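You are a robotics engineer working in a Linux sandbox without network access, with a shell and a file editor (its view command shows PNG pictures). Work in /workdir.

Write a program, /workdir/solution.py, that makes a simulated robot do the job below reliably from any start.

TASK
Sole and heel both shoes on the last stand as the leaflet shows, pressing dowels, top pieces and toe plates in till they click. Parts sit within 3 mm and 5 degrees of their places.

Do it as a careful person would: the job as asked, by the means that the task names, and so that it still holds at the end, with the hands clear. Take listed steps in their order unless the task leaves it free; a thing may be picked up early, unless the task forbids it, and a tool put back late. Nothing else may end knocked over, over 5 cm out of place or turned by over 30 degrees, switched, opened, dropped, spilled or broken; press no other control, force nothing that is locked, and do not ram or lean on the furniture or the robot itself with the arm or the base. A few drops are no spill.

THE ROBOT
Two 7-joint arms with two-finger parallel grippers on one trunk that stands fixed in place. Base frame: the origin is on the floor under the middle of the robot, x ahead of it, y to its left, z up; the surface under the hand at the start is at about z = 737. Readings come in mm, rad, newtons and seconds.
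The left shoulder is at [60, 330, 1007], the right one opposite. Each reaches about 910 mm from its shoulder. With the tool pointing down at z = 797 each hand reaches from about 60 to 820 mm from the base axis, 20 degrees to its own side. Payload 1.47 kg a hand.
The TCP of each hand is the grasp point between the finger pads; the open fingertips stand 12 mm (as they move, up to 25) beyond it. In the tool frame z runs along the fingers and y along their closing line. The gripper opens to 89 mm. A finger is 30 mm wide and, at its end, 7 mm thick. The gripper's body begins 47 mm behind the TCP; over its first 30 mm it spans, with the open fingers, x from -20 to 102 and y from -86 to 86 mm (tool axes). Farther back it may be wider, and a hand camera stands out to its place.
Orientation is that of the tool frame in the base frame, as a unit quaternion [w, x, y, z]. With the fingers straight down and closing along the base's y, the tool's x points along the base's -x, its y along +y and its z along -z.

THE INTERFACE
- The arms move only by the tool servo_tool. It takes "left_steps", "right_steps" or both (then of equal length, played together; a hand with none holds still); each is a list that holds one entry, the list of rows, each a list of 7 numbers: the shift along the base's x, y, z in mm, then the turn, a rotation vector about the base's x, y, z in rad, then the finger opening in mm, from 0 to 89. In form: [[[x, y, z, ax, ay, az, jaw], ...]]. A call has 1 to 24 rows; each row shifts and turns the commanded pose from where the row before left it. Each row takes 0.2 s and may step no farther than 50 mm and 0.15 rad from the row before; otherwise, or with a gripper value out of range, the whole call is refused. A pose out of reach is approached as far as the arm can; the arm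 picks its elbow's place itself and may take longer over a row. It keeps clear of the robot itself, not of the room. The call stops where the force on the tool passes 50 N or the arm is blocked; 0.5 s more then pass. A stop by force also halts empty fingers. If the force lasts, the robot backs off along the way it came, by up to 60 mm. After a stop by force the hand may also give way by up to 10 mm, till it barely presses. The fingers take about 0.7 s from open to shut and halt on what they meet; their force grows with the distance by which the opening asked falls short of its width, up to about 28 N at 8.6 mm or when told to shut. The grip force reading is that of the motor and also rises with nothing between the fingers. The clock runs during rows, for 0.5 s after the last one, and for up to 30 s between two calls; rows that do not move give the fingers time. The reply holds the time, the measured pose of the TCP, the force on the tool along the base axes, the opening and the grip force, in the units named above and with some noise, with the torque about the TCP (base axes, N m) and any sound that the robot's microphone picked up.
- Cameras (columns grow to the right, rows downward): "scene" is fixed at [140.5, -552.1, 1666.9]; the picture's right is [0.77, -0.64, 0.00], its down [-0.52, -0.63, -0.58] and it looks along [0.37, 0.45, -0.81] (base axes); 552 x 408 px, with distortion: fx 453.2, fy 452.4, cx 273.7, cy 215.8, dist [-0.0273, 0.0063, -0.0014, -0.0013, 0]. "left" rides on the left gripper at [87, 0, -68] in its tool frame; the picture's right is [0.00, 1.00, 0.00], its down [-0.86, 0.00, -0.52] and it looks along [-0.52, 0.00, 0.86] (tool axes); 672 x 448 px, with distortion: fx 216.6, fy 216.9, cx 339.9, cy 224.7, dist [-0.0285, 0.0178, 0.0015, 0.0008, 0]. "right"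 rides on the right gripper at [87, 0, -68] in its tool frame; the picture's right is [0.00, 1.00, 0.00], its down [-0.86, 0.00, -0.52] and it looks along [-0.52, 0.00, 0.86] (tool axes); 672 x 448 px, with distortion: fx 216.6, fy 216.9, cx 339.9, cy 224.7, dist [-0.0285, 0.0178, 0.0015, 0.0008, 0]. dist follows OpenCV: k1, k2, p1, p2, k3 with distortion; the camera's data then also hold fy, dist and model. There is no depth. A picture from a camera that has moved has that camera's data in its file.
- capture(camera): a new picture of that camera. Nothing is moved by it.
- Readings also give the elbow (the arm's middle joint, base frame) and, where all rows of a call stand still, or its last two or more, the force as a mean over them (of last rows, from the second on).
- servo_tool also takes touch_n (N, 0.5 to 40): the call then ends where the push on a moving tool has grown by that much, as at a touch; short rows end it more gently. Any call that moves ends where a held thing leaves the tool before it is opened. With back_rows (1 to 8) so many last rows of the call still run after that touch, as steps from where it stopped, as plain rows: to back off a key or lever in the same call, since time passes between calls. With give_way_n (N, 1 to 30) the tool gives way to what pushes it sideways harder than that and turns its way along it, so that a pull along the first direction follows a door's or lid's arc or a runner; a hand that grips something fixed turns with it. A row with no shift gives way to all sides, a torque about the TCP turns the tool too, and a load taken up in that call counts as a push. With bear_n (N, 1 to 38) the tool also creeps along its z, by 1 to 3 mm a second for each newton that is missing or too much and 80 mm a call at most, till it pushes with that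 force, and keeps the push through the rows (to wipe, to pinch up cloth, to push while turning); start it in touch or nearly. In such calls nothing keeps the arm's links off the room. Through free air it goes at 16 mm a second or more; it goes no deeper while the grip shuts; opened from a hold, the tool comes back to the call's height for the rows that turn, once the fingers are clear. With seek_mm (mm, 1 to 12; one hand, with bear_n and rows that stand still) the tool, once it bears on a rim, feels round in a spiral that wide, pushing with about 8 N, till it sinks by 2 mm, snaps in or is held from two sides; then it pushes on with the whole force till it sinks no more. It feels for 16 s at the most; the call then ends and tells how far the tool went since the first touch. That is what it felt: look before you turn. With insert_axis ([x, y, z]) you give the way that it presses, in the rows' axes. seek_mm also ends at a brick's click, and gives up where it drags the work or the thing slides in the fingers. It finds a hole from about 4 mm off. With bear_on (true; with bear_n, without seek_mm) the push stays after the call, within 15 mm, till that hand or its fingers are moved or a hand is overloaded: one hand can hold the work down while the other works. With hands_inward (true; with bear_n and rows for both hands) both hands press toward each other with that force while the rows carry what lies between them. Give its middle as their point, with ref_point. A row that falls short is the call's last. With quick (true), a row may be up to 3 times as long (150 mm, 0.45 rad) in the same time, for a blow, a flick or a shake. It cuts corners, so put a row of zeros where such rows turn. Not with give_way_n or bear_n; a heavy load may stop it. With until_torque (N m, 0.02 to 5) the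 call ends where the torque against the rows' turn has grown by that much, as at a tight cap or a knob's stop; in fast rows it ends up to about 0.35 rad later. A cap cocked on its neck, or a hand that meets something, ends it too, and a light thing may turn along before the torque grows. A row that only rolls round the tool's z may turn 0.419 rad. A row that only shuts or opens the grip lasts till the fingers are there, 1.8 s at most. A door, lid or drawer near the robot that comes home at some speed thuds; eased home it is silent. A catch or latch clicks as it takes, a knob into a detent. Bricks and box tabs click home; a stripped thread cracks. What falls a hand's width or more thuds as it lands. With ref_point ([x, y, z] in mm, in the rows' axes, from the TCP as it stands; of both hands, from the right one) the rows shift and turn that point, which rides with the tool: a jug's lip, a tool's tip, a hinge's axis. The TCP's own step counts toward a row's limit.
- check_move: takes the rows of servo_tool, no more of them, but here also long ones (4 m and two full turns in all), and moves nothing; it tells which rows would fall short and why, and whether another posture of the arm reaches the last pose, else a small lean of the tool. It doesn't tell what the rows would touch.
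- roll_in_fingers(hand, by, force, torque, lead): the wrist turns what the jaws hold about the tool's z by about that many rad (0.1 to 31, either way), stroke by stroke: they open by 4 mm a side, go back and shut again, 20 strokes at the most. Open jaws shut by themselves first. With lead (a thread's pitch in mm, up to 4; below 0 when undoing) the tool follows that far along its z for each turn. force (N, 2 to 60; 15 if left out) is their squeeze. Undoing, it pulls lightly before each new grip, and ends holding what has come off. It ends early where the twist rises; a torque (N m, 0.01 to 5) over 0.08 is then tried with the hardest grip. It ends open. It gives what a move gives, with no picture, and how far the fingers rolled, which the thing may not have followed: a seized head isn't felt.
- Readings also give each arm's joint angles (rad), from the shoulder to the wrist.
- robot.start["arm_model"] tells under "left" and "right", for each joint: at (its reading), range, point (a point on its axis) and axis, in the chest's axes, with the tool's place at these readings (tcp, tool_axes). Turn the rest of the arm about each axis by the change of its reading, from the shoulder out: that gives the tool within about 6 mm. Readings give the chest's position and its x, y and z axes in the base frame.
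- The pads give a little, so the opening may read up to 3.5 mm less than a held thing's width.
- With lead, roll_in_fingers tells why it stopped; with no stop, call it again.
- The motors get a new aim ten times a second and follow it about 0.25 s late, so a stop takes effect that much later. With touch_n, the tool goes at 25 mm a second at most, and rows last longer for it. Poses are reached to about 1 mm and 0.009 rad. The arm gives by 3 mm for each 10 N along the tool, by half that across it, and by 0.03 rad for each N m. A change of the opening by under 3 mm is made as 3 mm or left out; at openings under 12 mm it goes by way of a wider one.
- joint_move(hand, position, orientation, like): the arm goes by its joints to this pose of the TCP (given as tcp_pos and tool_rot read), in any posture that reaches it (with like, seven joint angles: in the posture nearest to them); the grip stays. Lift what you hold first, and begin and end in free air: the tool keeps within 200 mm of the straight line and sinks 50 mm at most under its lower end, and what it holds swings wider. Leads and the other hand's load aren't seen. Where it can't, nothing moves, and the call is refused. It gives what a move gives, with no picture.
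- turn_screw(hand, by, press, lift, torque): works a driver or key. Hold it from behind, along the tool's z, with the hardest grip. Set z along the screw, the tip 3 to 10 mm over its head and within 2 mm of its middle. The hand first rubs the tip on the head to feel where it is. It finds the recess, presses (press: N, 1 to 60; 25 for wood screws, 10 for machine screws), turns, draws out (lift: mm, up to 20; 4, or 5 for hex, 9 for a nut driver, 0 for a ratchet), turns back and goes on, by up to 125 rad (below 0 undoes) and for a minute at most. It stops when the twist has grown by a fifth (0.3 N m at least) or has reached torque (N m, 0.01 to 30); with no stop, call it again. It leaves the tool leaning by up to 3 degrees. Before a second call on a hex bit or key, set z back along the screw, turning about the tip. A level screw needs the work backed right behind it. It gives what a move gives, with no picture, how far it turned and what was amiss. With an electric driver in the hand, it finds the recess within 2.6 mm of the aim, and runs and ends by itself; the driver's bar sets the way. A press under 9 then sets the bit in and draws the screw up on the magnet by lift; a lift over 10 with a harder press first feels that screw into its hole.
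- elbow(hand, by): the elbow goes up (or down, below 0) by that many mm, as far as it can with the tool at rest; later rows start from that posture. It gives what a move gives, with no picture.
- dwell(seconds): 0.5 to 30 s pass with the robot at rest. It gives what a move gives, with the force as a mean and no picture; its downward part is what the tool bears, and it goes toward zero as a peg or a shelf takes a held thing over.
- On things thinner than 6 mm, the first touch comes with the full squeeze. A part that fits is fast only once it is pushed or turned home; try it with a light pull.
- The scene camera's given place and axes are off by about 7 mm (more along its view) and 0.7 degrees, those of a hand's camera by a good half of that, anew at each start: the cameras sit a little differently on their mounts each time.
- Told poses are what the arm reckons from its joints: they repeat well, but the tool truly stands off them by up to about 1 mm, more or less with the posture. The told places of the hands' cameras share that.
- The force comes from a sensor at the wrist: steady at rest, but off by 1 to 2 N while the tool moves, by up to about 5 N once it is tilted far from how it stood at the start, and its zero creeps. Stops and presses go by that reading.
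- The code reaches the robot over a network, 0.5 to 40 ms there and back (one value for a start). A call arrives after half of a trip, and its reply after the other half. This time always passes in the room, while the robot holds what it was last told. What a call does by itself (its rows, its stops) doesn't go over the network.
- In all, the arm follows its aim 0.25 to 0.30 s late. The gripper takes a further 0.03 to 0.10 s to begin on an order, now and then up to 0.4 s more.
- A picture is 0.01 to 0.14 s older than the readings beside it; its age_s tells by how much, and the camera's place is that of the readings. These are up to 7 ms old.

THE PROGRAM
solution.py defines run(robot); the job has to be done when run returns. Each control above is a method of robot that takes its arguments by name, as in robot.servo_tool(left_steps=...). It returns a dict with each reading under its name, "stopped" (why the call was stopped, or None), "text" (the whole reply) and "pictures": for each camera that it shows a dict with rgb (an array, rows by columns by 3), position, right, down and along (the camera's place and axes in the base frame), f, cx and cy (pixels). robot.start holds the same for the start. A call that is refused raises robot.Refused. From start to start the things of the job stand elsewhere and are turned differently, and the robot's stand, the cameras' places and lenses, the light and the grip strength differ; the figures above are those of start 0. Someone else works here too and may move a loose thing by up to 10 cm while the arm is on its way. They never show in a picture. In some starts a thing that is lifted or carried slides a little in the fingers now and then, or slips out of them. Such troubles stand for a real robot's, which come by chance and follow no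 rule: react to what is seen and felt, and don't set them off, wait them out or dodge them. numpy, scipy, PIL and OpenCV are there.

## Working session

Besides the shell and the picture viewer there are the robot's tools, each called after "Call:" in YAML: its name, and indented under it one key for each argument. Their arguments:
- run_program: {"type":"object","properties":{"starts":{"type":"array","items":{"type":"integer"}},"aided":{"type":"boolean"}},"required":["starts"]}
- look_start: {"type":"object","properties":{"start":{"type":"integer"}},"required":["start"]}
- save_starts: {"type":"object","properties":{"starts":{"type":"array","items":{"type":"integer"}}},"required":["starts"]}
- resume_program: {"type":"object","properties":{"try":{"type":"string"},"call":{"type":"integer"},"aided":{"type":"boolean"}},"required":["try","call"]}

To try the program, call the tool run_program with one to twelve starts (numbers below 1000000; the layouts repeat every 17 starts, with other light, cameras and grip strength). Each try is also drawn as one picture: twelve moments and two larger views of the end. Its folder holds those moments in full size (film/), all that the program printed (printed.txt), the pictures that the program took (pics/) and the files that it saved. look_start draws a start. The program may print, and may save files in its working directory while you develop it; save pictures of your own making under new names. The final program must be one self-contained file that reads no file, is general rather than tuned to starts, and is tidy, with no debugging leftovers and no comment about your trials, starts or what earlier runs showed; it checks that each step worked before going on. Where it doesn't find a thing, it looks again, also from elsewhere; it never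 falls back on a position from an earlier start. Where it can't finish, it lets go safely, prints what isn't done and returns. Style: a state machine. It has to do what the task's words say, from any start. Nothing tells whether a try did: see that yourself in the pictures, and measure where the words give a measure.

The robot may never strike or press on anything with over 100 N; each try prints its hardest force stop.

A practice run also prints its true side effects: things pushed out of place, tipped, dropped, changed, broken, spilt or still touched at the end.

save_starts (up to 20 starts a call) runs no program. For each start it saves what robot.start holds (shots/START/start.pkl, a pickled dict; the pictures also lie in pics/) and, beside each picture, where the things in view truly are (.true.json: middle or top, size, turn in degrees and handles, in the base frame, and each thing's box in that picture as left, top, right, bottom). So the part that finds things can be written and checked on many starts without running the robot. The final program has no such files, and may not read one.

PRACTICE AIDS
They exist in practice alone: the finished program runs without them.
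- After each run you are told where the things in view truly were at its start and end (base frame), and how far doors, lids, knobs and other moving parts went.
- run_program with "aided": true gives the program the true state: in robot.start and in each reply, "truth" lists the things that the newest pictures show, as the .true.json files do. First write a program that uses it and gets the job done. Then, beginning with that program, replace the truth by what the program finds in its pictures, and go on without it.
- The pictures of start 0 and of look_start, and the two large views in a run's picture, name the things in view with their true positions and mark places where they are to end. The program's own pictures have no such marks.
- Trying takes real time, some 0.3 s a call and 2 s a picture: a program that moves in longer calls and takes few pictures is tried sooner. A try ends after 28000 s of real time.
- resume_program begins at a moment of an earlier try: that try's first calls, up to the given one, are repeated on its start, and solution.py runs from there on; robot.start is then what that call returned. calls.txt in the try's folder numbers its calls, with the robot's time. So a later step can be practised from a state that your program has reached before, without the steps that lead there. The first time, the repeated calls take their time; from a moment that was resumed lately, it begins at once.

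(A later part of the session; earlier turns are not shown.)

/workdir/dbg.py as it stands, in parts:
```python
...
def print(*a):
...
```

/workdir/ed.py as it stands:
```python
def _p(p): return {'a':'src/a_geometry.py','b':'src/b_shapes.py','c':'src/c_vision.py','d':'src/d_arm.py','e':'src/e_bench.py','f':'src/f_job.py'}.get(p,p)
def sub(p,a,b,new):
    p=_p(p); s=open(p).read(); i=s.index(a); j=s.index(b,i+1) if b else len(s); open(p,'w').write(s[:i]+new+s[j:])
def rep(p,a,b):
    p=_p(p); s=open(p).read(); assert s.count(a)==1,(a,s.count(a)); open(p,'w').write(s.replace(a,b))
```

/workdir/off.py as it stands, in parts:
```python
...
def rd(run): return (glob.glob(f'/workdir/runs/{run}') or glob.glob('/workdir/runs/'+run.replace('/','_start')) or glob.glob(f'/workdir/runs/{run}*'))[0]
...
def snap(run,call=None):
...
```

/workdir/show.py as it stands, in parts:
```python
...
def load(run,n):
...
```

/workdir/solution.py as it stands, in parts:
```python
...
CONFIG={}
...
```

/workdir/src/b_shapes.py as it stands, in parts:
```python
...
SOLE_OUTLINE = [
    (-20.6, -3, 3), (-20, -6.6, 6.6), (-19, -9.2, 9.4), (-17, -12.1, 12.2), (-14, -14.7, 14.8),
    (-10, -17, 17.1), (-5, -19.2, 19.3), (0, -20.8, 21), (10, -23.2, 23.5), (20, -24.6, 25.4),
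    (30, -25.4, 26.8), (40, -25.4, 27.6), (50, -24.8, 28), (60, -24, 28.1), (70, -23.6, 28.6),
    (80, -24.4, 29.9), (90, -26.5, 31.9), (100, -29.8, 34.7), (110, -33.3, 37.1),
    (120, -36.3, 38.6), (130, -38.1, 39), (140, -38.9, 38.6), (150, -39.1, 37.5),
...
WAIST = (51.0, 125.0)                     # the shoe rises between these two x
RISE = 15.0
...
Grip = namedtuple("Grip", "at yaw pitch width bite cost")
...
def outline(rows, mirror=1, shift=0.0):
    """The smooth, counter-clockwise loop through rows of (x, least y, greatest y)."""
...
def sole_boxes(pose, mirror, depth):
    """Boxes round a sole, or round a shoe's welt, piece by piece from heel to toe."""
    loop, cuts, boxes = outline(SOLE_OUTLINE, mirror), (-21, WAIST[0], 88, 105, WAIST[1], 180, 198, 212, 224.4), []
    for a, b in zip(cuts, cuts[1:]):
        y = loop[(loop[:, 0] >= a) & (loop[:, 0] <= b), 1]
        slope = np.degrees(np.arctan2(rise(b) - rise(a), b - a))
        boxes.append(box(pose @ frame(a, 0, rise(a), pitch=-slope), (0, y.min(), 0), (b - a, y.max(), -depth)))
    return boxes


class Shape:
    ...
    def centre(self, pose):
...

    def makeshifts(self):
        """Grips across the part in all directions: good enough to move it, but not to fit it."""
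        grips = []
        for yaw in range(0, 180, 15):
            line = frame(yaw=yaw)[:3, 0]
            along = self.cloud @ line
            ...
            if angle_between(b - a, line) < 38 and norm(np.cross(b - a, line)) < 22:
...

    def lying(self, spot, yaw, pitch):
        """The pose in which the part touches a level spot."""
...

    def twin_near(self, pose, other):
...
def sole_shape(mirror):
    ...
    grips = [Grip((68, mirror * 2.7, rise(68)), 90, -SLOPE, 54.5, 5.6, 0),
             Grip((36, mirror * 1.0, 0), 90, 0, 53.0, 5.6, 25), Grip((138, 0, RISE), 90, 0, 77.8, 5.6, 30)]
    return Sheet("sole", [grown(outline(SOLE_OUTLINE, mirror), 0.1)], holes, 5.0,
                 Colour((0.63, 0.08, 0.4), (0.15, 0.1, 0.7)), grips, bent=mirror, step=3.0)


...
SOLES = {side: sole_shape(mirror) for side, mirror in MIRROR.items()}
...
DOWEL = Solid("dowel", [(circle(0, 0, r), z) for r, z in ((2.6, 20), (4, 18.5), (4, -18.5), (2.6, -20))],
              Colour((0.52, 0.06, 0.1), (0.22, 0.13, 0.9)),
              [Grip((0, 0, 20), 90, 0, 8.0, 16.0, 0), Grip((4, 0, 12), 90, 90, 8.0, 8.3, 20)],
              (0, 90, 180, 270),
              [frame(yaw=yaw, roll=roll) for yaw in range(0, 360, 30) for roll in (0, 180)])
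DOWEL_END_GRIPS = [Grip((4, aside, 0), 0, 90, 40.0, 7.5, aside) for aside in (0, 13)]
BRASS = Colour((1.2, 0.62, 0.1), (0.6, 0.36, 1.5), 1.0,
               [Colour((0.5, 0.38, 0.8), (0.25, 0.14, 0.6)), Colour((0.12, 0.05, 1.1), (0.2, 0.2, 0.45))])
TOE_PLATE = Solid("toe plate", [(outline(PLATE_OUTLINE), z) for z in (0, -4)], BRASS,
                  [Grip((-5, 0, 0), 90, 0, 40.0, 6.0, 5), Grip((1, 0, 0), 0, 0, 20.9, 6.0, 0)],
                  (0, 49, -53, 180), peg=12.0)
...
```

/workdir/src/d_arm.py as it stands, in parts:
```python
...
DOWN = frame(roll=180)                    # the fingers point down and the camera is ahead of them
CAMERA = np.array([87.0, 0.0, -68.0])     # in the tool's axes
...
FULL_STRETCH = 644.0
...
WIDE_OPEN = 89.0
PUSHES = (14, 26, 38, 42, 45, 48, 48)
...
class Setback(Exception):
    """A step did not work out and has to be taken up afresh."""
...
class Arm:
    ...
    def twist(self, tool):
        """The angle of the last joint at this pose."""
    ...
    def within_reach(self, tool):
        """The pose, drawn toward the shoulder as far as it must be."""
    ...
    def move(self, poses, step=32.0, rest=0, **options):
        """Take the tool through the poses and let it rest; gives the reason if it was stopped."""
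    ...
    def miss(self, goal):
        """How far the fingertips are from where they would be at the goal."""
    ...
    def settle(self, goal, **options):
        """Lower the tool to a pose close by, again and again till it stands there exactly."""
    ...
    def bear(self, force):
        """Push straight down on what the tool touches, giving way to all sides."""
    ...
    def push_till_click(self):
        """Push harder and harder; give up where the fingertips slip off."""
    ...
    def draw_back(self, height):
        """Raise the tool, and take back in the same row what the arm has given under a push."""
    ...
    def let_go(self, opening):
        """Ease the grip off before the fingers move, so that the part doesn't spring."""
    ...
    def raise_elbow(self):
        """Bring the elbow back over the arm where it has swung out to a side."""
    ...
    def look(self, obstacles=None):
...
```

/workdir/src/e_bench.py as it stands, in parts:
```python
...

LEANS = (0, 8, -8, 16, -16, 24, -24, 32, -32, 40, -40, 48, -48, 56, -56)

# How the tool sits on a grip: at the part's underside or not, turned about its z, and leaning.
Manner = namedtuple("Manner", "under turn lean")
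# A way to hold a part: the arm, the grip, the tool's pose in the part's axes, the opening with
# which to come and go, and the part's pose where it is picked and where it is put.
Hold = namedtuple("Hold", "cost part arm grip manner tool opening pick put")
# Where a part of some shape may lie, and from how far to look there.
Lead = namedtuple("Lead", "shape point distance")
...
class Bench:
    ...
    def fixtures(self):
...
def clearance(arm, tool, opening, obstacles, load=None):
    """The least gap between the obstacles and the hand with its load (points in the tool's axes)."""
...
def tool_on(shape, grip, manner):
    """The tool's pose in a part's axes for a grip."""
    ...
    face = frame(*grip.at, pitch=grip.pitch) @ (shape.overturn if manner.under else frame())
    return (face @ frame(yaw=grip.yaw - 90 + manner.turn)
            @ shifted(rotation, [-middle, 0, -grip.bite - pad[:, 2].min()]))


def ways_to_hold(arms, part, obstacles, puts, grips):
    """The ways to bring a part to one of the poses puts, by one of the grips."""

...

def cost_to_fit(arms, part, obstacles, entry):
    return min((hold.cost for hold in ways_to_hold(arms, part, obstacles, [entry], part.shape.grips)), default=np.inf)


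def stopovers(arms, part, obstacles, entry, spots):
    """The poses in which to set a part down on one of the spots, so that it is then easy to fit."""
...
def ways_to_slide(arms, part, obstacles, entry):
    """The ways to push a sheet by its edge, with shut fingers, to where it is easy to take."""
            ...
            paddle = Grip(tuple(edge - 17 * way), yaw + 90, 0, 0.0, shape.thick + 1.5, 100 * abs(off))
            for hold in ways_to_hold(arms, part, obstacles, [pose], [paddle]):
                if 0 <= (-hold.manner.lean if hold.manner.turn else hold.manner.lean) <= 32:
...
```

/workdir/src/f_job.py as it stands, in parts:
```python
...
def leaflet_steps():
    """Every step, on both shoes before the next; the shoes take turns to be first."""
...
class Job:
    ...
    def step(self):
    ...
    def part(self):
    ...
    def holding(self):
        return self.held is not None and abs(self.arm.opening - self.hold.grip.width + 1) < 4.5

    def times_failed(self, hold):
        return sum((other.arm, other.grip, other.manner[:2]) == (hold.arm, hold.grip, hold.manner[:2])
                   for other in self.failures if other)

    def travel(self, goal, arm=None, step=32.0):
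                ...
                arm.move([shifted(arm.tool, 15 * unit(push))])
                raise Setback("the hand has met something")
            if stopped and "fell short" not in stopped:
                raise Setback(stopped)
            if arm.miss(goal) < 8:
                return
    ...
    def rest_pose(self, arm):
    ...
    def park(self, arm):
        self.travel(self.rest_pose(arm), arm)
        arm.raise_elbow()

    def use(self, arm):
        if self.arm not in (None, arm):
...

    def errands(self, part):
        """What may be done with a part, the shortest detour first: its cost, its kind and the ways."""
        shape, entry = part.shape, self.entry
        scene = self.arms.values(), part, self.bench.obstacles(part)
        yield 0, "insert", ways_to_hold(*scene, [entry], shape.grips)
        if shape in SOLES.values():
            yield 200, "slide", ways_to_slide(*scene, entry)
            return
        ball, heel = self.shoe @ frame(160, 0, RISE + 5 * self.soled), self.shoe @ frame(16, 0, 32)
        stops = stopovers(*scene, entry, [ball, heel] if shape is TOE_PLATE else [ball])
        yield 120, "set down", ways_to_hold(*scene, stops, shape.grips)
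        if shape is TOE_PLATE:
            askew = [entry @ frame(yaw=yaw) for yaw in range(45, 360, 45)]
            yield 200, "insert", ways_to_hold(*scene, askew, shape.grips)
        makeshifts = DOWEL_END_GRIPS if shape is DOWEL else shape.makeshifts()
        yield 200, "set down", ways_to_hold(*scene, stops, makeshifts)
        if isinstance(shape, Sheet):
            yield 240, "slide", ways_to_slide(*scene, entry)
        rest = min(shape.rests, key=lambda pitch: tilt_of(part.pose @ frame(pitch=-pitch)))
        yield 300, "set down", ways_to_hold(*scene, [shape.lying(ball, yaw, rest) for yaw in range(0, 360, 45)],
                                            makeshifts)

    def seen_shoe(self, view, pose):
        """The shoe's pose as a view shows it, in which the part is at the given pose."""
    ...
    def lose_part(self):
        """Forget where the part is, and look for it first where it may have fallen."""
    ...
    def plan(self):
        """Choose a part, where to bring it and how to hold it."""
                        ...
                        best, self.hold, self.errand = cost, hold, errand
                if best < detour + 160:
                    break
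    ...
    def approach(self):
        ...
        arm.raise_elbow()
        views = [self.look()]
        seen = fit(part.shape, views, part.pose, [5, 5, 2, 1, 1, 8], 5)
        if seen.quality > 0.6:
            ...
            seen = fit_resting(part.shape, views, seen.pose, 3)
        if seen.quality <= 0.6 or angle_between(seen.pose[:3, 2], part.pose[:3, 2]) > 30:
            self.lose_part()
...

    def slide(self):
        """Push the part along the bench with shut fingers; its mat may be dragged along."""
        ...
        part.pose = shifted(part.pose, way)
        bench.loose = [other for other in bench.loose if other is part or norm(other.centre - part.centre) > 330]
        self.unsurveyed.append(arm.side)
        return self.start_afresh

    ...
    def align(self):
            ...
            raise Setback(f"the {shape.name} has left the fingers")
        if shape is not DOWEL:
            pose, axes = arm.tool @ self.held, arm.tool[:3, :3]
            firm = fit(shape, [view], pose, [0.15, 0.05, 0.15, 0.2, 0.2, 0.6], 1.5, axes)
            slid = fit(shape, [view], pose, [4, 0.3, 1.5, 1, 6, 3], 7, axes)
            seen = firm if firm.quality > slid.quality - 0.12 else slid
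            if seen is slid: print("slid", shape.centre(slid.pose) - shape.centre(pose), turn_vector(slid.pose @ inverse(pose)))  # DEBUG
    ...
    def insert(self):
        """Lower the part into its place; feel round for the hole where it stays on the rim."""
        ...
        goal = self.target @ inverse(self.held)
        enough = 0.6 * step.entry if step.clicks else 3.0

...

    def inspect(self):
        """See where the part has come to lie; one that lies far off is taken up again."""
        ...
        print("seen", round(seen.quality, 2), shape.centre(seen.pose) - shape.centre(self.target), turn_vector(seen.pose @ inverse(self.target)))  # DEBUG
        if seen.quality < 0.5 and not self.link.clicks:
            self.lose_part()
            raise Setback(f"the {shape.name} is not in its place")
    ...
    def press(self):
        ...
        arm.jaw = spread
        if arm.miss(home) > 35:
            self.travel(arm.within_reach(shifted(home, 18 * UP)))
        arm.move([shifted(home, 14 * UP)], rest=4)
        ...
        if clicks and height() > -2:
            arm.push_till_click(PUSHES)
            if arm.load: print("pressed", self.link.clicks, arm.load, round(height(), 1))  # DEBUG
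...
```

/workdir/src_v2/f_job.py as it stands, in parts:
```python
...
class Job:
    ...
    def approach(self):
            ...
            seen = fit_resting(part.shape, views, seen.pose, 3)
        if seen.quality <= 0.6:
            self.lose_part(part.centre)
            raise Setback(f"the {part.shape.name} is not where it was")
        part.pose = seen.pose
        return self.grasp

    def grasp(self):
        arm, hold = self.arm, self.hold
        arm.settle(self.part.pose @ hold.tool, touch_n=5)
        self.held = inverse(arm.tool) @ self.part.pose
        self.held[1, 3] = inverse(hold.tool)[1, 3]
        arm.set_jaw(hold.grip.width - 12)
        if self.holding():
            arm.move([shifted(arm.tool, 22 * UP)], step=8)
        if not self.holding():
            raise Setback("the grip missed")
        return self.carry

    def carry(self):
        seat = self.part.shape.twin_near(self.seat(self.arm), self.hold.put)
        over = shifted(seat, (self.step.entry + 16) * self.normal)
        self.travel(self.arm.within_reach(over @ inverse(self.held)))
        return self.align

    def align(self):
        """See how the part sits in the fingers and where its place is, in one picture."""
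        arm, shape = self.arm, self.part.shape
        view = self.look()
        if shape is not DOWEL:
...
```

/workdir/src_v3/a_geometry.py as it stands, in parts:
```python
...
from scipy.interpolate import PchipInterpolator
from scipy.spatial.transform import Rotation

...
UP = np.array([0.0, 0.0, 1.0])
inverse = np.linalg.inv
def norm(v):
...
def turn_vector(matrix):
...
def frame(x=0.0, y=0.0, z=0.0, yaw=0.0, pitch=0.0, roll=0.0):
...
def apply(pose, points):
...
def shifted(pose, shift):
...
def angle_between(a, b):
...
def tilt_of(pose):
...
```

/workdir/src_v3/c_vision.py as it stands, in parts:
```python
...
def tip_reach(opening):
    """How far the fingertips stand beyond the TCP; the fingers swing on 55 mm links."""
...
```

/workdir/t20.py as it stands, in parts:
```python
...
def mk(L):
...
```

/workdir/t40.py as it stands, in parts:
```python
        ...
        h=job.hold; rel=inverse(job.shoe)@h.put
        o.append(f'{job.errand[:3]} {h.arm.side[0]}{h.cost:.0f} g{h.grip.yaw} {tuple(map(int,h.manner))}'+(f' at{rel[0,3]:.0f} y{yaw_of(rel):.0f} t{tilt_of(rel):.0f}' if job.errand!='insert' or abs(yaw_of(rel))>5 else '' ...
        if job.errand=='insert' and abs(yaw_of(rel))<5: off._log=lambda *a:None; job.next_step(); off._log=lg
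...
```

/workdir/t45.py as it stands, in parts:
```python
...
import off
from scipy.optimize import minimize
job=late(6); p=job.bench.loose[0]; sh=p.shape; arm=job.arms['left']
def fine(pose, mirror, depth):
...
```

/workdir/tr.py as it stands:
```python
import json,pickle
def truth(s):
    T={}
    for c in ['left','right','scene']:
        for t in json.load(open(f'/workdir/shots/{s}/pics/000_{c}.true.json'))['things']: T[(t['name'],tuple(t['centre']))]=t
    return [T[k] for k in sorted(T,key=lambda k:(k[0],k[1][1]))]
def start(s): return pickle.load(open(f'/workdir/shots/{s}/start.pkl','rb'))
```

```bash
cd /workdir && python3 -c "import scipy; print(scipy.__version__)" && python3 - <<'E'
from ed import *
rep('a','from scipy.spatial.transform import Rotation','from scipy.optimize import minimize\nfrom scipy.spatial.transform import Rotation')
sub('b','    def makeshifts(self):','    def lying(','')
rep('b','DOWEL_END_GRIPS = [Grip((4, aside, 0), 0, 90, 40.0, 7.5, aside) for aside in (0, 13)]\n','')
rep('b','''    loop, cuts, boxes = outline(SOLE_OUTLINE, mirror), (-21, WAIST[0], 88, 105, WAIST[1], 180, 198, 212, 224.4), []
''','''    loop, boxes = outline(SOLE_OUTLINE, mirror), []
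    cuts = (-21, WAIST[0], 88, 105, WAIST[1], 180, 195, 205, 213, 219, 224)
''')
rep('e','''# A way to hold a part: the arm, the grip, the tool's pose in the part's axes, the opening with
# which to come and go, and the part's pose where it is picked and where it is put.
Hold = namedtuple("Hold", "cost part arm grip manner tool opening pick put")
''','''# An arm's grip on a part, with the tool's pose in the part's axes.
Take = namedtuple("Take", "arm grip manner tool")
# A way to move a part: a take, the opening with which to come and go, and the part's pose where
# it is picked and where it is put.
Hold = namedtuple("Hold", "cost part arm grip manner tool opening pick put")
''')
sub('e','def ways_to_hold(arms','def cost_to_fit','''def takes_by(grips, arms, part):
    """All the ways in which the tools can sit on these grips of a part."""
    under = all(tilt_of(part.pose @ twin) > 110 for twin in part.shape.twins)
    manners = [Manner(under, turn, lean) for turn in (0, 180) for lean in LEANS]
    return [Take(arm, grip, manner, tool_on(part.shape, grip, manner))
            for arm, grip, manner in itertools.product(arms, grips, manners)]


def makeshift_takes(arms, part, obstacles):
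    """Takes of a part that lies in a tight place: good enough to move it, but not to fit it."""
    points = apply(part.pose, part.shape.cloud)

    def pinch(yaw, lean, roll, aside, bite):
        """The tool's pose, and the line between the two points of contact in its axes."""
        attitude = frame(yaw=yaw, roll=roll) @ frame(pitch=lean) @ DOWN
        local = points @ attitude[:3, :3]
        a, b = (np.average(local, 0, np.exp(5 * (y - y.max()))) for y in (-local[:, 1], local[:, 1]))
        depth = max(a[2], b[2]) + bite - tip_reach(min(b[1] - a[1], WIDE_OPEN))
        return attitude @ frame((a[0] + b[0]) / 2 + aside, (a[1] + b[1]) / 2, depth), b - a

    def trouble(x, arm):
        tool, line = pinch(*x)
        posture, skew = arm.posture(tool), angle_between(line, np.array([0, 1, 0]))
        gap = min(clearance(arm, shifted(tool, 2.5 * UP), min(line[1] + more, WIDE_OPEN), obstacles)
                  for more in (0, 13))
        excess = (3 - gap, 3 * (posture.stretch - FULL_STRETCH + 0.5), 22 - posture.bend, line[1] - 72,
                  abs(arm.twist(tool)) - 150, 0.5 * (skew - 25), abs(x[3]) + abs(line[0]) / 2 - 13.5)
        return 10 * np.maximum(excess, 0).sum() + 0.5 * skew + abs(x - [0, 0, 0, 0, 4]) @ [0, 0.3, 0.5, 0.7, 3]

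    bounds = np.array([(-270, 270), (-60, 60), (-15, 15), (-13, 13), (2.5, 8)])
    tries = np.random.default_rng().uniform(*bounds.T, (1200, 5))
    for arm in arms:
        for x in sorted(tries, key=functools.partial(trouble, arm=arm))[:8]:
            best = minimize(trouble, x, (arm,), "Nelder-Mead", bounds=bounds, options={
                "maxfev": 350, "initial_simplex": np.r_[[x], x - np.diag(4 * np.sign(x - bounds.mean(1)))]})
            tool, line = pinch(*best.x)
            if best.fun < 100:
                grip = Grip(None, round(best.x[0] % 360 / 45), 0, line[1], 6.0, best.fun)
                yield Take(arm, grip, Manner(False, 0, 0), inverse(part.pose) @ tool)


def ways_to_hold(takes, part, obstacles, puts):
    """The ways to bring a part, by one of the takes, to one of the poses puts."""

    def easiest(poses):
        choices = [(np.inf, None)]
        for pose in (pose @ twin for pose in poses for twin in (shape.twins if grip.width else [frame()])):
            tilt = 180 - tilt_of(pose @ tool)
            strain = arm.strain(pose @ tool) if tilt < 66 else np.inf
            if strain < np.inf and all(clearance(arm, shifted(pose @ tool, 2.5 * UP), jaw, obstacles) > -1.5
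                                       for jaw in (opening, grip.width)):
                room = clearance(arm, pose @ tool @ frame(z=-14), opening, obstacles)
                slant = angle_between(apply(pose @ tool, CAMERA) - shape.centre(pose), UP)
                choices.append((strain + 0.3 * tilt + 4 * max(0, 8 - room) + 0.6 * max(0, slant - 55), pose))
        return min(choices, key=lambda choice: choice[0])

    shape = part.shape
    for arm, grip, manner, tool in takes:
        opening = grip.width + (8 if shape in SOLES.values() else 13)
        pick_cost, pick = easiest([part.pose])
        put_cost, put = easiest([] if pick is None else puts)
        if put is not None:
            cost = (grip.cost + 0.6 * abs(manner.lean) + pick_cost + put_cost + 0.1 * abs(part.centre[1] - put[1, 3])
                    + 0.08 * (abs(part.centre[1] - arm.shoulder[1]) + abs(put[1, 3] - arm.shoulder[1])))
            yield Hold(cost, part, arm, grip, manner, tool, opening, pick, put)


''')
rep('e','''    return min((hold.cost for hold in ways_to_hold(arms, part, obstacles, [entry], part.shape.grips)), default=np.inf)
''','''    holds = ways_to_hold(takes_by(part.shape.grips, arms, part), part, obstacles, [entry])
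    return min((hold.cost for hold in holds), default=np.inf)
''')
sub('e','''            for hold in ways_to_hold(arms, part, obstacles, [pose], [paddle]):''',None,'''            takes = [take for take in takes_by([paddle], arms, part)
                     if 0 <= (-take.manner.lean if take.manner.turn else take.manner.lean) <= 32]
            yield from ways_to_hold(takes, part, obstacles, [pose])


''')
sub('f','    def errands(self, part):','    def seen_shoe','''    def errands(self, part):
        """What may be done with a part, the shortest detour first: its cost, its kind and the ways."""
        shape, entry, arms, obstacles = part.shape, self.entry, self.arms.values(), self.bench.obstacles(part)
        takes = takes_by(shape.grips, arms, part)
        yield 0, "insert", ways_to_hold(takes, part, obstacles, [entry])
        if shape not in SOLES.values():
            ball, heel = self.shoe @ frame(160, 0, RISE + 5 * self.soled), self.shoe @ frame(16, 0, 32)
            stops = stopovers(arms, part, obstacles, entry, [ball, heel] if shape is TOE_PLATE else [ball])
            yield 120, "set down", ways_to_hold(takes, part, obstacles, stops)
            if shape is TOE_PLATE:
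                askew = [entry @ frame(yaw=yaw) for yaw in range(45, 360, 45)]
                yield 180, "insert", ways_to_hold(takes, part, obstacles, askew)
            takes = list(makeshift_takes(arms, part, obstacles))
            yield 180, "set down", ways_to_hold(takes, part, obstacles, stops)
            rest = min(shape.rests, key=lambda pitch: tilt_of(part.pose @ frame(pitch=-pitch)))
            stops = [shifted(shape.lying(ball, yaw, rest), 4 * UP) for yaw in range(0, 360, 45)]
            yield 280, "set down", ways_to_hold(takes, part, obstacles, stops)
        if isinstance(shape, Sheet):
            yield 280, "slide", ways_to_slide(arms, part, obstacles, entry)

''')
rep('f','''(other.arm, other.grip, other.manner[:2]) == (hold.arm, hold.grip, hold.manner[:2])''','''(other.arm, other.grip[:3], other.manner[:2]) == (hold.arm, hold.grip[:3], hold.manner[:2])''')
rep('t40.py',"{tuple(map(int,h.manner))}'","{tuple(map(int,h.manner))}'+(f' MAKESHIFT {h.grip.cost:.0f} w{h.grip.width:.0f} {(-(h.pick@h.tool)[:2,2]).round(2)} gap {clearance(h.arm,h.pick@h.tool,h.opening,job.bench.obstacles(h.part)):.1f}' if h.grip.at is None else '')")
E
time python3 t40.py 6 6 6 6
```

```text
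1.16.1
>>> 6 ins l128 g90 (0, 0, -16) 20s | set l176 g2 (0, 0, 0) MAKESHIFT 21 w40 [-0.22  0.35] gap 2.2 at159 y45 t0 20s | ins l41 g90 (0, 0, -8) 0s |
>>> 6 ins l128 g90 (0, 0, -16) 19s | set l204 g6 (0, 0, 0) MAKESHIFT 36 w40 [-0.24  0.23] gap -0.8 at160 y90 t49 19s | ins l67 g90 (0, 0, -8) 0s |
>>> 6 ins l128 g90 (0, 0, -16) 18s | set l222 g2 (0, 0, 0) MAKESHIFT 17 w40 [-0.22  0.3 ] gap 1.1 at11 y-150 t49 18s | ins l71 g90 (0, 0, -8) 0s |
>>> 6 ins l128 g90 (0, 0, -16) 18s | set l162 g8 (0, 0, 0) MAKESHIFT 20 w21 [-0.27  0.22] gap 3.0 at160 y90 t0 19s | ins l43 g90 (0, 0, -8) 0s |
real	2m31.204s
user	2m30.430s
sys	0m0.097s
```

```bash
cd /workdir && python3 - <<'E'
from ed import *
rep('e','np.random.default_rng().uniform','CHANCE.uniform')
rep('e','''56, -56)
''','''56, -56)
CHANCE = np.random.default_rng(0)
''')
rep('f','''        return self.held is not None and abs(self.arm.opening - self.hold.grip.width + 1) < 4.5
''','''        """Whether the part is in the fingers; in a makeshift grip it may have turned to a narrower side."""
        if self.held is None:
            return False
        grip = self.hold.grip
        return (grip.width - 5.5 if grip.at else 3) < self.arm.opening < grip.width + 3.5
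''')
rep('f','''                raise Setback("the hand has met something")
''','''                raise Setback("the hand has met something")
            if step > 30:
                arm.raise_elbow()
''')
rep('f','''        self.travel(self.rest_pose(arm), arm)
        arm.raise_elbow()
''','''        self.travel(self.rest_pose(arm), arm)
''')
rep('f','''        arm.raise_elbow()
        views = [self.look()]
''','''        views = [self.look()]
''')
sub('f','''        if seen.quality <= 0.6 or angle_between''','''    def slide(self):''','''        if seen.quality <= 0.6:
            self.lose_part()
            raise Setback(f"the {part.shape.name} is not where it was")
        part.pose = seen.pose
        if angle_between(seen.pose[:3, 2], hold.pick[:3, 2]) > 20:
            self.hold = None
            raise Setback(f"the {part.shape.name} does not lie as it seemed to")
        self.hold = hold._replace(pick=seen.pose)
        return self.slide if self.errand == "slide" else self.grasp

    def grasp(self):
        """Grip the part and lift it: straight up, unless something hangs over it."""
        arm, hold = self.arm, self.hold
        if arm.settle(hold.pick @ hold.tool, touch_n=5) and arm.miss(hold.pick @ hold.tool) > 0.6 * hold.grip.bite:
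            arm.draw_back(10)
            raise Setback("the fingers do not get round the part")
        self.held = inverse(arm.tool) @ hold.pick
        self.held[1, 3] = inverse(hold.tool)[1, 3]
        arm.grip(hold.grip.width if hold.grip.at else 0)
        if self.holding():
            obstacles = self.bench.obstacles(self.part)
            lifts = [arm.within_reach(shifted(arm.tool @ frame(z=-back), (30 - 0.8 * back) * UP)) for back in (0, 15, 30)]
            arm.move([max(lifts, key=lambda tool: min(2, clearance(arm, tool, arm.opening, obstacles)))], step=8)
        if not self.holding():
            raise Setback("the grip has missed")
        return self.carry

''')
sub('f','''        enough = 0.6 * step.entry''','''    def inspect(self):''','''        pegged, enough = step.entry > 4, 7.3 if step.shape is DOWEL else 3.0

        def short():
            return (arm.tool - goal)[:3, 3] @ normal

        def stuck():
            return pegged and short() > enough and self.holding()

        self.link.clicks = self.presses = 0
        arm.settle(shifted(goal, (step.entry + 2.5) * normal), touch_n=6)
        arm.move([shifted(goal, (step.entry - 5) * normal)], step=1, touch_n=4)
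        for _ in range(2):
            if stuck():
                arm.move([shifted(goal, -3 * normal)], step=2, touch_n=8)
        if stuck() and short() < step.entry - 2:
            print("wiggle", round(short(), 1))  # DEBUG
            arm.bear(11)
            arm.bear(1)
        if stuck() and short() > step.entry - 6:
            print("seek", round(short(), 1))  # DEBUG
            arm.move([], rest=3, bear_n=10, seek_mm=5 if short() > step.entry - 2 else 2, insert_axis=(-normal).tolist())
            arm.bear(1)
        print("short", self.part.shape.name, round(short(), 1))  # DEBUG
        if not self.holding() or short() > (0.75 * step.entry if pegged else step.entry + 4):
            arm.draw_back(step.entry + 10)
            raise Setback(f"the {step.shape.name} does not go in")
        return self.release

    def release(self):
        part = self.part
        self.let_go()
        if part.shape is not DOWEL:
            return self.inspect
        if self.hold.grip is not DOWEL.grips[0]:
            part.pose = self.target
            holds = ways_to_hold(takes_by(DOWEL.grips[:1], [self.arm], part), part, self.bench.fixtures(), [part.pose])
            self.hold = min(holds, key=lambda hold: hold.cost, default=self.hold)
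            self.target = DOWEL.twin_near(self.target, self.hold.put)
        return self.press

''')
rep('f','''        if seen.quality < 0.5 and not self.link.clicks:
''','''        if seen.quality < (0.78 - 0.04 * len(self.failures) if shape is TOE_PLATE else 0.5) and not self.link.clicks:
''')
rep('f','''        if arm.miss(home) > 35:
''','''        if arm.miss(home) > 35 or norm(turn_vector(home @ inverse(arm.tool))) > 15:
''')
rep('f','arm.push_till_click(PUSHES)','arm.push_till_click()')
E
grep -n "locate top piece" runs/028_start8/log.txt | cut -c1-260; ./lg.py 028/10 'align \[3\]' 'search' 150 | head -30
```

```text
40:  locate top piece v[7, 8] 1.5s [441.38 413.67 764.8 ] yaw 15.4 tilt 0.0
81:  locate top piece v[13, 14] 1.2s [ 515.57 -322.93  764.63] yaw -2.0 tilt 0.0
461:  locate top piece v[45, 46] 0.4s [422.03 428.86 764.23] yaw 13.3 tilt 0.0
496:  locate top piece v[49, 50] 0.9s [401.47 448.44 765.  ] yaw 10.3 tilt 0.0
917:  locate top piece v[87, 88] 0.6s [401.02 448.04 765.35] yaw 10.0 tilt 0.0
924:  locate top piece v[89, 90] 0.5s [401.46 447.87 764.34] yaw 9.8 tilt 0.0
933:  locate top piece v[91, 92] 0.6s [ 547.09 -172.12  759.71] yaw -111.7 tilt 9.2
1005:  locate top piece v[99, 100] 0.6s [ 548.29 -168.01  756.33] yaw -108.8 tilt 0.0
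1037:  locate top piece v[103, 104] 1.0s [ 551.49 -167.12  756.  ] yaw -98.3 tilt 0.0
== align [3] cork filler right call 127 real 296
fit cork filler v[33] q0.46 s0.68 [533.04 20.11 908.66] yaw 5.0 tilt 0.1 d [0.09 -0. -0.05] [-0.01 0.01 0.12]
fit cork filler v[33] q0.50 s0.68 [532.6 27.47 913.96] yaw 2.2 tilt 1.5 d [0.05 -0.52 1.33] [0.31 1.42 -2.68]
>>> Setback: the cork filler sits badly in the fingers
== recover [3] cork filler right call 128 real 296
== carry [3] cork filler right call 128 real 296
#129 t243 r 2 [-0.48 -0.14 -0.73] j40 -> [680.1 31.4 928.6] F [0.0 0.0 0.0] o 51.6 g 28.1
== align [3] cork filler right call 129 real 298
fit cork filler v[34] q0.44 s0.69 [532.94 20.17 908.74] yaw 5.0 tilt 0.1 d [0.11 -0. -0.04] [0. 0.01 0.06]
fit cork filler v[34] q0.51 s0.66 [532.91 28.39 923.65] yaw 1.9 tilt 4.5 d [-0.07 -0.43 2.35] [0.08 4.45 -3.01]
>>> Setback: the cork filler sits badly in the fingers
== recover [3] cork filler right call 130 real 298
== carry [3] cork filler right call 130 real 298
== set_down [3] cork filler right call 130 real 298
#131 t248 r 24 [-48.1 -310.49 -108.] j40 -> [631.8 -280.0 819.4] F [-0.1 -0.2 0.0] o 51.6 g 27.6
#132 t250 r 4 [0.12 0.54 -9.28] j40 T4 -> [631.8 -278.6 810.7] F [-0.2 -0.2 0.3] o 51.6 g 27.6
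#133 t251 r 3 [0.12 -0.3 -0.06] j40 T4 -> [632.5 -279.0 810.5] F [-0.5 -0.1 0.4] o 51.6 g 27.4
#134 t252 r 3 [-0.3 -0.06 0.06] j40 T4 -> [631.4 -279.2 810.7] F [-0.1 0.0 0.4] o 51.6 g 28.5
#135 t253 r 3 [0.36 0.06 -0.06] j40 T4 -> [632.0 -279.3 810.5] F [0.2 -0.2 0.1] o 51.6 g 27.8
#136 t257 r 19 [0. 0. -28.] j40 T4 -> [632.5 -278.8 790.7] F [-0.4 -0.3 0.4] o 51.6 g 27.3 TOUCH16
#137 t260 r 7 [0. 0. 0.] j65 -> [631.6 -279.6 790.4] F [-0.2 0.0 0.2] o 64.4 g 0.0
#138 t261 r 4 [0. 0. 20.6] j65 -> [631.9 -279.1 810.8] F [-0.2 -0.2 0.0] o 64.4 g 0.1
== start_afresh [3] cork filler right call 138 real 322
== recover [3] cork filler right call 138 real 322
== find [3] cork filler right call 138 real 322
```

```bash
cd /workdir && python3 off.py 2 1 028/8:7- 45- 49- 50- ; grep -n "locate sole\|plan left cost .* w0" runs/028_start8/log.txt | cut -c1-200; python3 - <<'E'
import sys; sys.path.insert(0,'/workdir')
from off import *
CONFIG['old']=1
S=pickle.load(open(rd('028/8')+'/snaps.pkl','rb'))
for c in sorted(S):
    if 210<c<270: j=snap('028/8',c); print(c,ps(j.bench.mats['left']))
print(ps(j.bench.stand))
E
./lg.py 028/8 'slide \[8\]' 'start_afresh' 150
```

```text
39:  locate sole v[7, 8] 1.7s [770.66 103.47 747.93] yaw 77.5 tilt 4.7
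80:  locate sole v[13, 14] 1.9s [ 536.68 -134.63  763.11] yaw -2.1 tilt 0.0
435:  plan left cost 92 w0.0 (False, 180, -24) pick [851.89 212.03 773.92] yaw -10.5 tilt 155.9 put [812.85 220.73 773.92] yaw -10.5 tilt 155.9
460:  locate sole v[45, 46] 0.7s [733.61 114.46 747.69] yaw 72.7 tilt 4.8
471:  plan left cost 85 w0.0 (False, 180, -16) pick [824.31 215.65 772.12] yaw -16.0 tilt 164.2 put [786.13 227.56 772.12] yaw -16.0 tilt 164.2
495:  locate sole v[49, 50] 0.7s [702.76 123.57 748.4 ] yaw 72.4 tilt 5.0
>>> 211 [573.81 367.23 738.75] yaw 15.4 tilt 0.0
>>> 216 [573.81 367.23 738.75] yaw 15.4 tilt 0.0
>>> 225 [573.81 367.23 738.75] yaw 15.4 tilt 0.0
>>> 230 [552.62 377.48 739.13] yaw 13.3 tilt 0.0
>>> 239 [552.62 377.48 739.13] yaw 13.3 tilt 0.0
>>> 243 [529.23 390.36 739.13] yaw 10.3 tilt 0.0
>>> 247 [529.23 390.36 739.13] yaw 10.3 tilt 0.0
>>> 253 [529.23 390.36 739.13] yaw 10.3 tilt 0.0
>>> 254 [529.23 390.36 739.13] yaw 10.3 tilt 0.0
>>> 259 [529.23 390.36 739.13] yaw 10.3 tilt 0.0
>>> 260 [529.23 390.36 739.13] yaw 10.3 tilt 0.0
>>> 263 [529.23 390.36 739.13] yaw 10.3 tilt 0.0
>>> 268 [529.23 390.36 739.13] yaw 10.3 tilt 0.0
>>> [506.24  68.28 863.63] yaw 5.4 tilt 0.0
== slide [8] sole left call 221 real 442
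#222 t428 l 5 [0. 0. 0.] j0 -> [842.1 215.1 792.7] F [0.0 -0.2 0.5] o 0.0 g 22.8
#223 t430 l 11 [8.27 -3.25 -18.39] j0 T3 -> [851.0 212.1 774.1] F [0.2 0.2 0.5] o 0.0 g 22.4
#224 t434 l 14 [-38.42 8.72 0.] j0 T10 -> [813.6 220.2 774.2] F [1.3 -0.1 1.3] o 0.0 g 22.0
#225 t435 l 4 [0. 0. 20.] j0 -> [812.9 220.3 794.6] F [0.2 0.3 0.7] o 0.0 g 23.2
```

View /workdir/v/a.png

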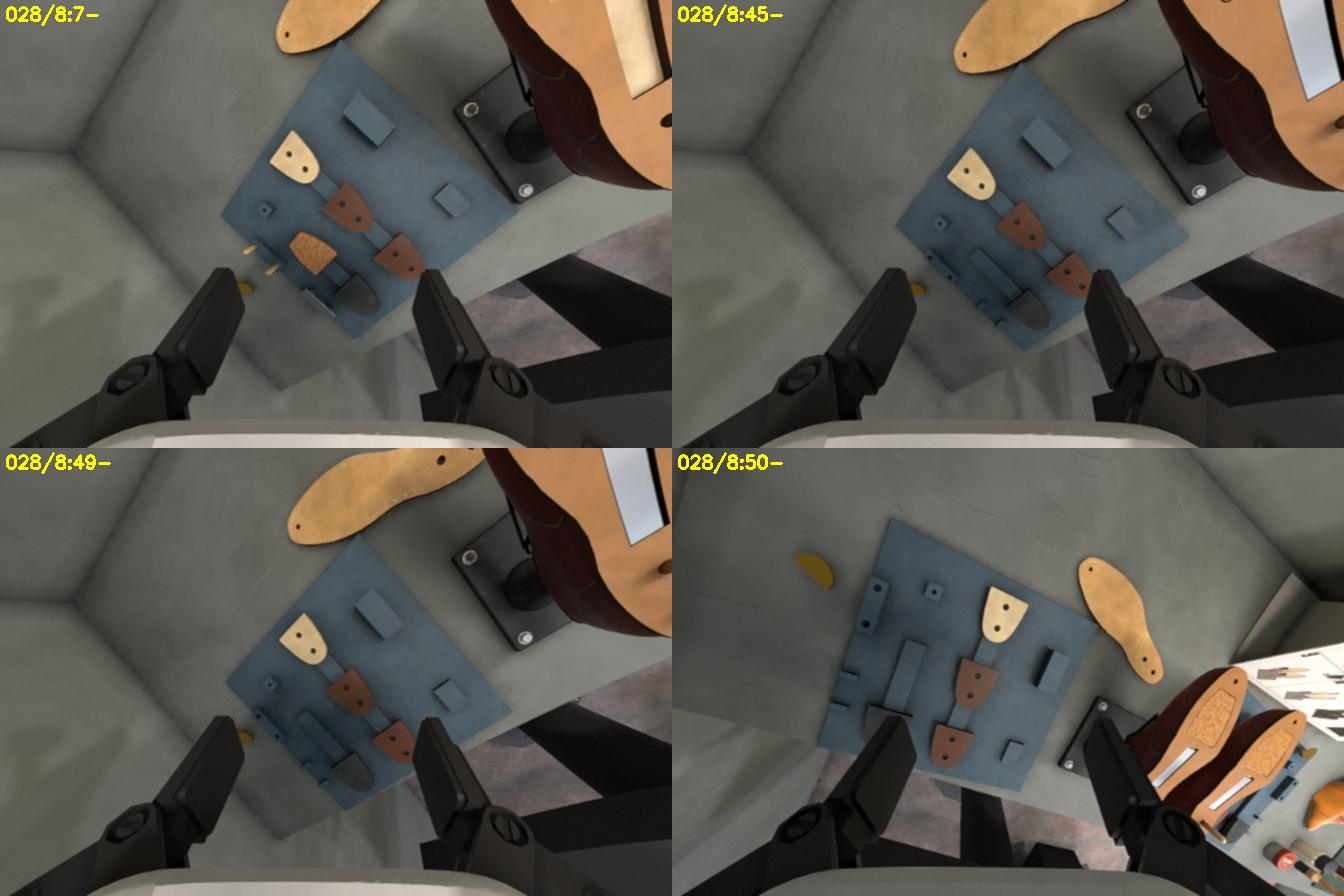

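```bash
cd /workdir && python3 - <<'E'
from ed import *
rep('e','''# How the tool sits on a grip: at the part's underside or not, turned about its z, and leaning.
Manner = namedtuple("Manner", "under turn lean")''','''# How the tool sits on a grip: at the part's underside or not, turned about its z, leaning about
# the closing line, and rolled so that one finger reaches deeper than the other.
Manner = namedtuple("Manner", "under turn lean roll", defaults=[0])''')
rep('e','''    return (face @ frame(yaw=grip.yaw - 90 + manner.turn)
''','''    sunk = abs(np.sin(np.radians(manner.roll))) * grip.width / 2
    return (face @ frame(z=-sunk, yaw=grip.yaw - 90 + manner.turn, roll=manner.roll)
''')
rep('e','def takes_by(grips, arms, part):','def takes_by(grips, arms, part, rolls=(0,)):')
rep('e','''    manners = [Manner(under, turn, lean) for turn in (0, 180) for lean in LEANS]
''','''    manners = [Manner(under, *angles) for angles in itertools.product((0, 180), LEANS, rolls)]
''')
sub('e','''            if strain < np.inf and all(clearance(''','''        return min(choices''','''            if strain == np.inf:
                continue
            gap = min(clearance(arm, shifted(pose @ tool, 2.5 * UP), jaw, obstacles) for jaw in (opening, grip.width))
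            if gap > -1.5:
                room = clearance(arm, pose @ tool @ frame(z=-14), opening, obstacles)
                slant = angle_between(apply(pose @ tool, CAMERA) - shape.centre(pose), UP)
                choices.append((strain + 0.3 * tilt + 10 * max(0, 1 - gap) + 4 * max(0, 8 - room)
                                + 0.6 * max(0, slant - 55), pose))
''')
rep('e','''            cost = (grip.cost + 0.6 * abs(manner.lean) + pick_cost + put_cost + 0.1 * abs(part.centre[1] - put[1, 3])
''','''            cost = (grip.cost + 0.6 * abs(manner.lean) + 3 * abs(manner.roll) + pick_cost + put_cost
                    + 0.1 * abs(part.centre[1] - put[1, 3])
''')
rep('f','''        if shape not in SOLES.values():
            ball,''','''        if shape is not DOWEL:
            rolled = takes_by(shape.grips, arms, part, (-7, -4, 4, 7))
            yield 40, "insert", ways_to_hold(rolled, part, obstacles, [entry])
        if shape not in SOLES.values():
            ball,''')
rep('f','if best < detour + 160:','if best < detour + 140:')
rep('b','''             Grip((36, mirror * 1.0, 0), 90, 0, 53.0, 5.6, 25), Grip((138, 0, RISE), 90, 0, 77.8, 5.6, 30)]
''','''             Grip((36, mirror * 1.0, 0), 90, 0, 53.0, 5.6, 25), Grip((138, 0, RISE), 90, 0, 77.8, 5.6, 30),
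             Grip((120, mirror * 0.4, RISE), 90, 0, 77.3, 5.6, 50), Grip((156, mirror * -0.5, RISE), 90, 0, 77.3, 5.6, 50)]
''')
rep('f','''        bench.loose = [other for other in bench.loose if other is part or norm(other.centre - part.centre) > 330]
        self.unsurveyed.append(arm.side)
''','''        for side, mat in bench.mats.items():
            if norm(mat[:3, 3] - part.centre) < 220 + part.shape.radius:
                bench.loose = [other for other in bench.loose
                               if other is part or abs(apply(inverse(mat), other.centre)).max() > 165]
                self.unsurveyed.append(side)
''')
E
cat > t39.py <<'E'
from t20 import *
import off
CONFIG['old']=1
def show(job,tag):
    job.use=lambda a:None; t=time.time(); lg=off._log; off._log=lambda *a:None
    try: job.plan()
    except Setback: off._log=lg; return print(tag,'NONE')
    finally: off._log=lg
    h=job.hold; T=h.pick@h.tool
    print(tag,job.errand,h.arm.side[0],round(h.cost),h.grip.at and round(h.grip.at[0]),tuple(map(int,h.manner)),'stretch',round(h.arm.posture(T).stretch),'gap',round(clearance(h.arm,T,h.opening,job.bench.obstacles(h.part)),1),f'{time.time()-t:.0f}s')
if __name__=='__main__':
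  for L in (1,4,7,8,9,11,13,15):
    job=mk(L); all_=leaflet_steps()
    for i in (8,9):
        job.steps=all_[i:]
        job.bench.loose=[q for q in job.bench.loose if q.shape.name not in('shank','cork filler','dowel')]
        show(job,f'L{L} {job.step.side}')
  for run,c in (('028/8',216),('028/8',230),('028/9',251)): j=snap(run,c); j.failures=[]; show(j,f'{run}:{c}')
E
python3 t39.py
```

```text
>>> L1 left insert l 40 68 (0, 0, 0, 0) stretch 536 gap 1.8 1s
>>> L1 right insert r 113 68 (0, 0, 16, 7) stretch 321 gap 2.0 3s
>>> L4 left insert l 64 68 (0, 0, 8, 0) stretch 348 gap 15.1 1s
>>> L4 right insert r 81 68 (0, 0, 16, 0) stretch 369 gap 1.2 1s
>>> L7 left insert l 104 36 (0, 0, 0, 0) stretch 330 gap 3.6 0s
>>> L7 right insert r 61 68 (0, 0, 16, 0) stretch 323 gap 15.8 1s
>>> L8 left insert l 131 120 (0, 0, -8, -7) stretch 637 gap 2.1 1s
>>> L8 right insert r 66 68 (0, 0, 8, 0) stretch 485 gap 15.1 1s
>>> L9 left insert l 55 68 (0, 0, 0, 0) stretch 432 gap 10.7 0s
>>> L9 right insert r 130 68 (0, 0, 16, 0) stretch 444 gap -1.4 0s
>>> L11 left insert l 100 36 (0, 0, 0, 0) stretch 394 gap 4.7 0s
>>> L11 right insert r 55 68 (0, 0, 16, 0) stretch 285 gap 15.1 1s
>>> L13 left insert l 88 68 (0, 0, 8, -7) stretch 368 gap 3.5 2s
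>>> L13 right insert r 93 68 (0, 0, 8, 0) stretch 370 gap 0.5 1s
>>> L15 left insert l 57 36 (0, 0, 0, 0) stretch 328 gap 10.9 0s
>>> L15 right insert r 113 36 (0, 0, 0, 0) stretch 355 gap 1.6 1s
>>> 028/8:216 insert l 140 120 (0, 0, -8, -7) stretch 639 gap 2.0 1s
>>> 028/8:230 insert l 109 138 (0, 0, -24, 0) stretch 638 gap 3.1 0sTraceback (most recent call last):
  File "/workdir/t39.py", line 18, in <module>
    for run,c in (('028/8',216),('028/8',230),('028/9',251)): j=snap(run,c); j.failures=[]; show(j,f'{run}:{c}')
                                                                ~~~~^^^^^^^
  File "/workdir/off.py", line 17, in snap
    job=Job.__new__(Job); name,job.__dict__=_unpickle(zlib.decompress(S[call if call is not None else min(S)]),Link(R)); return job
                                                                      ~^^^^^^^^^^^^^^^^^^^^^^^^^^^^^^^^^^^^^^
KeyError: 251
```

```bash
cd /workdir && ls && wc -l src/*.py && cat build.py
```

```text
ba.py
build.py
bx.py
c1.py
crop.py
cz.py
dbg.py
e1.py
ed.py
ex1.py
ex2.py
ex3.py
geo.py
lg.py
lib0.py
m0.py
m1.py
m1b.py
m2.py
m3.py
mont.py
off.py
parts.pkl
pics
runs
shoe11.pkl
shoe6.pkl
shots
show.py
sm.py
solution.py
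src
src_v1
src_v2
src_v3
stands.pkl
start0
t1.py
t10.py
t11.py
t12.py
t13.py
t14.py
t15.py
t16.py
t17.py
t18.py
t19.py
t2.py
t20.py
t21.py
t22.py
t23.py
t3.py
t30.py
t31.py
t32.py
t33.py
t34.py
t35.py
t36.py
t37.py
t38.py
t39.py
t4.py
t40.py
t41.py
t42.py
t43.py
t44.py
t45.py
t5.py
t6.py
t7.py
t8.py
t9.py
tr.py
v
x1.py
x2.py
x3.py
x4.py
x5.py
x6.py
x7.py
x8.py
z.py
  116 src/a_geometry.py
  251 src/b_shapes.py
  351 src/c_vision.py
  222 src/d_arm.py
  328 src/e_bench.py
  583 src/f_job.py
 1851 total
"""build.py clean | build.py "dict(...)" [run call] [extra.py]"""
import sys,glob,pickle,base64
src=''.join(open(f).read() for f in sorted(glob.glob('/workdir/src/*.py')))
if sys.argv[1]!='clean':
    cfg=eval(sys.argv[1]); rest=sys.argv[2:]; extra=''
    if rest and rest[-1].endswith('.py'): extra=open(rest.pop()).read()
    if rest:
        S=pickle.load(open(glob.glob(f'/workdir/runs/{rest[0]}*/snaps.pkl')[0],'rb')); cfg['call']=int(rest[1]); cfg['snap']=base64.b64encode(S[cfg['call']]).decode()
    src+=f'\nCONFIG={cfg!r}\n'+open('/workdir/dbg.py').read()+extra
if sys.argv[1]=='clean': src=''.join(l for l in src.splitlines(True) if not l.rstrip().endswith('# DEBUG'))
compile(src,'solution.py','exec'); open('/workdir/solution.py','w').write(src); print(len(src.splitlines()),'lines')
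```

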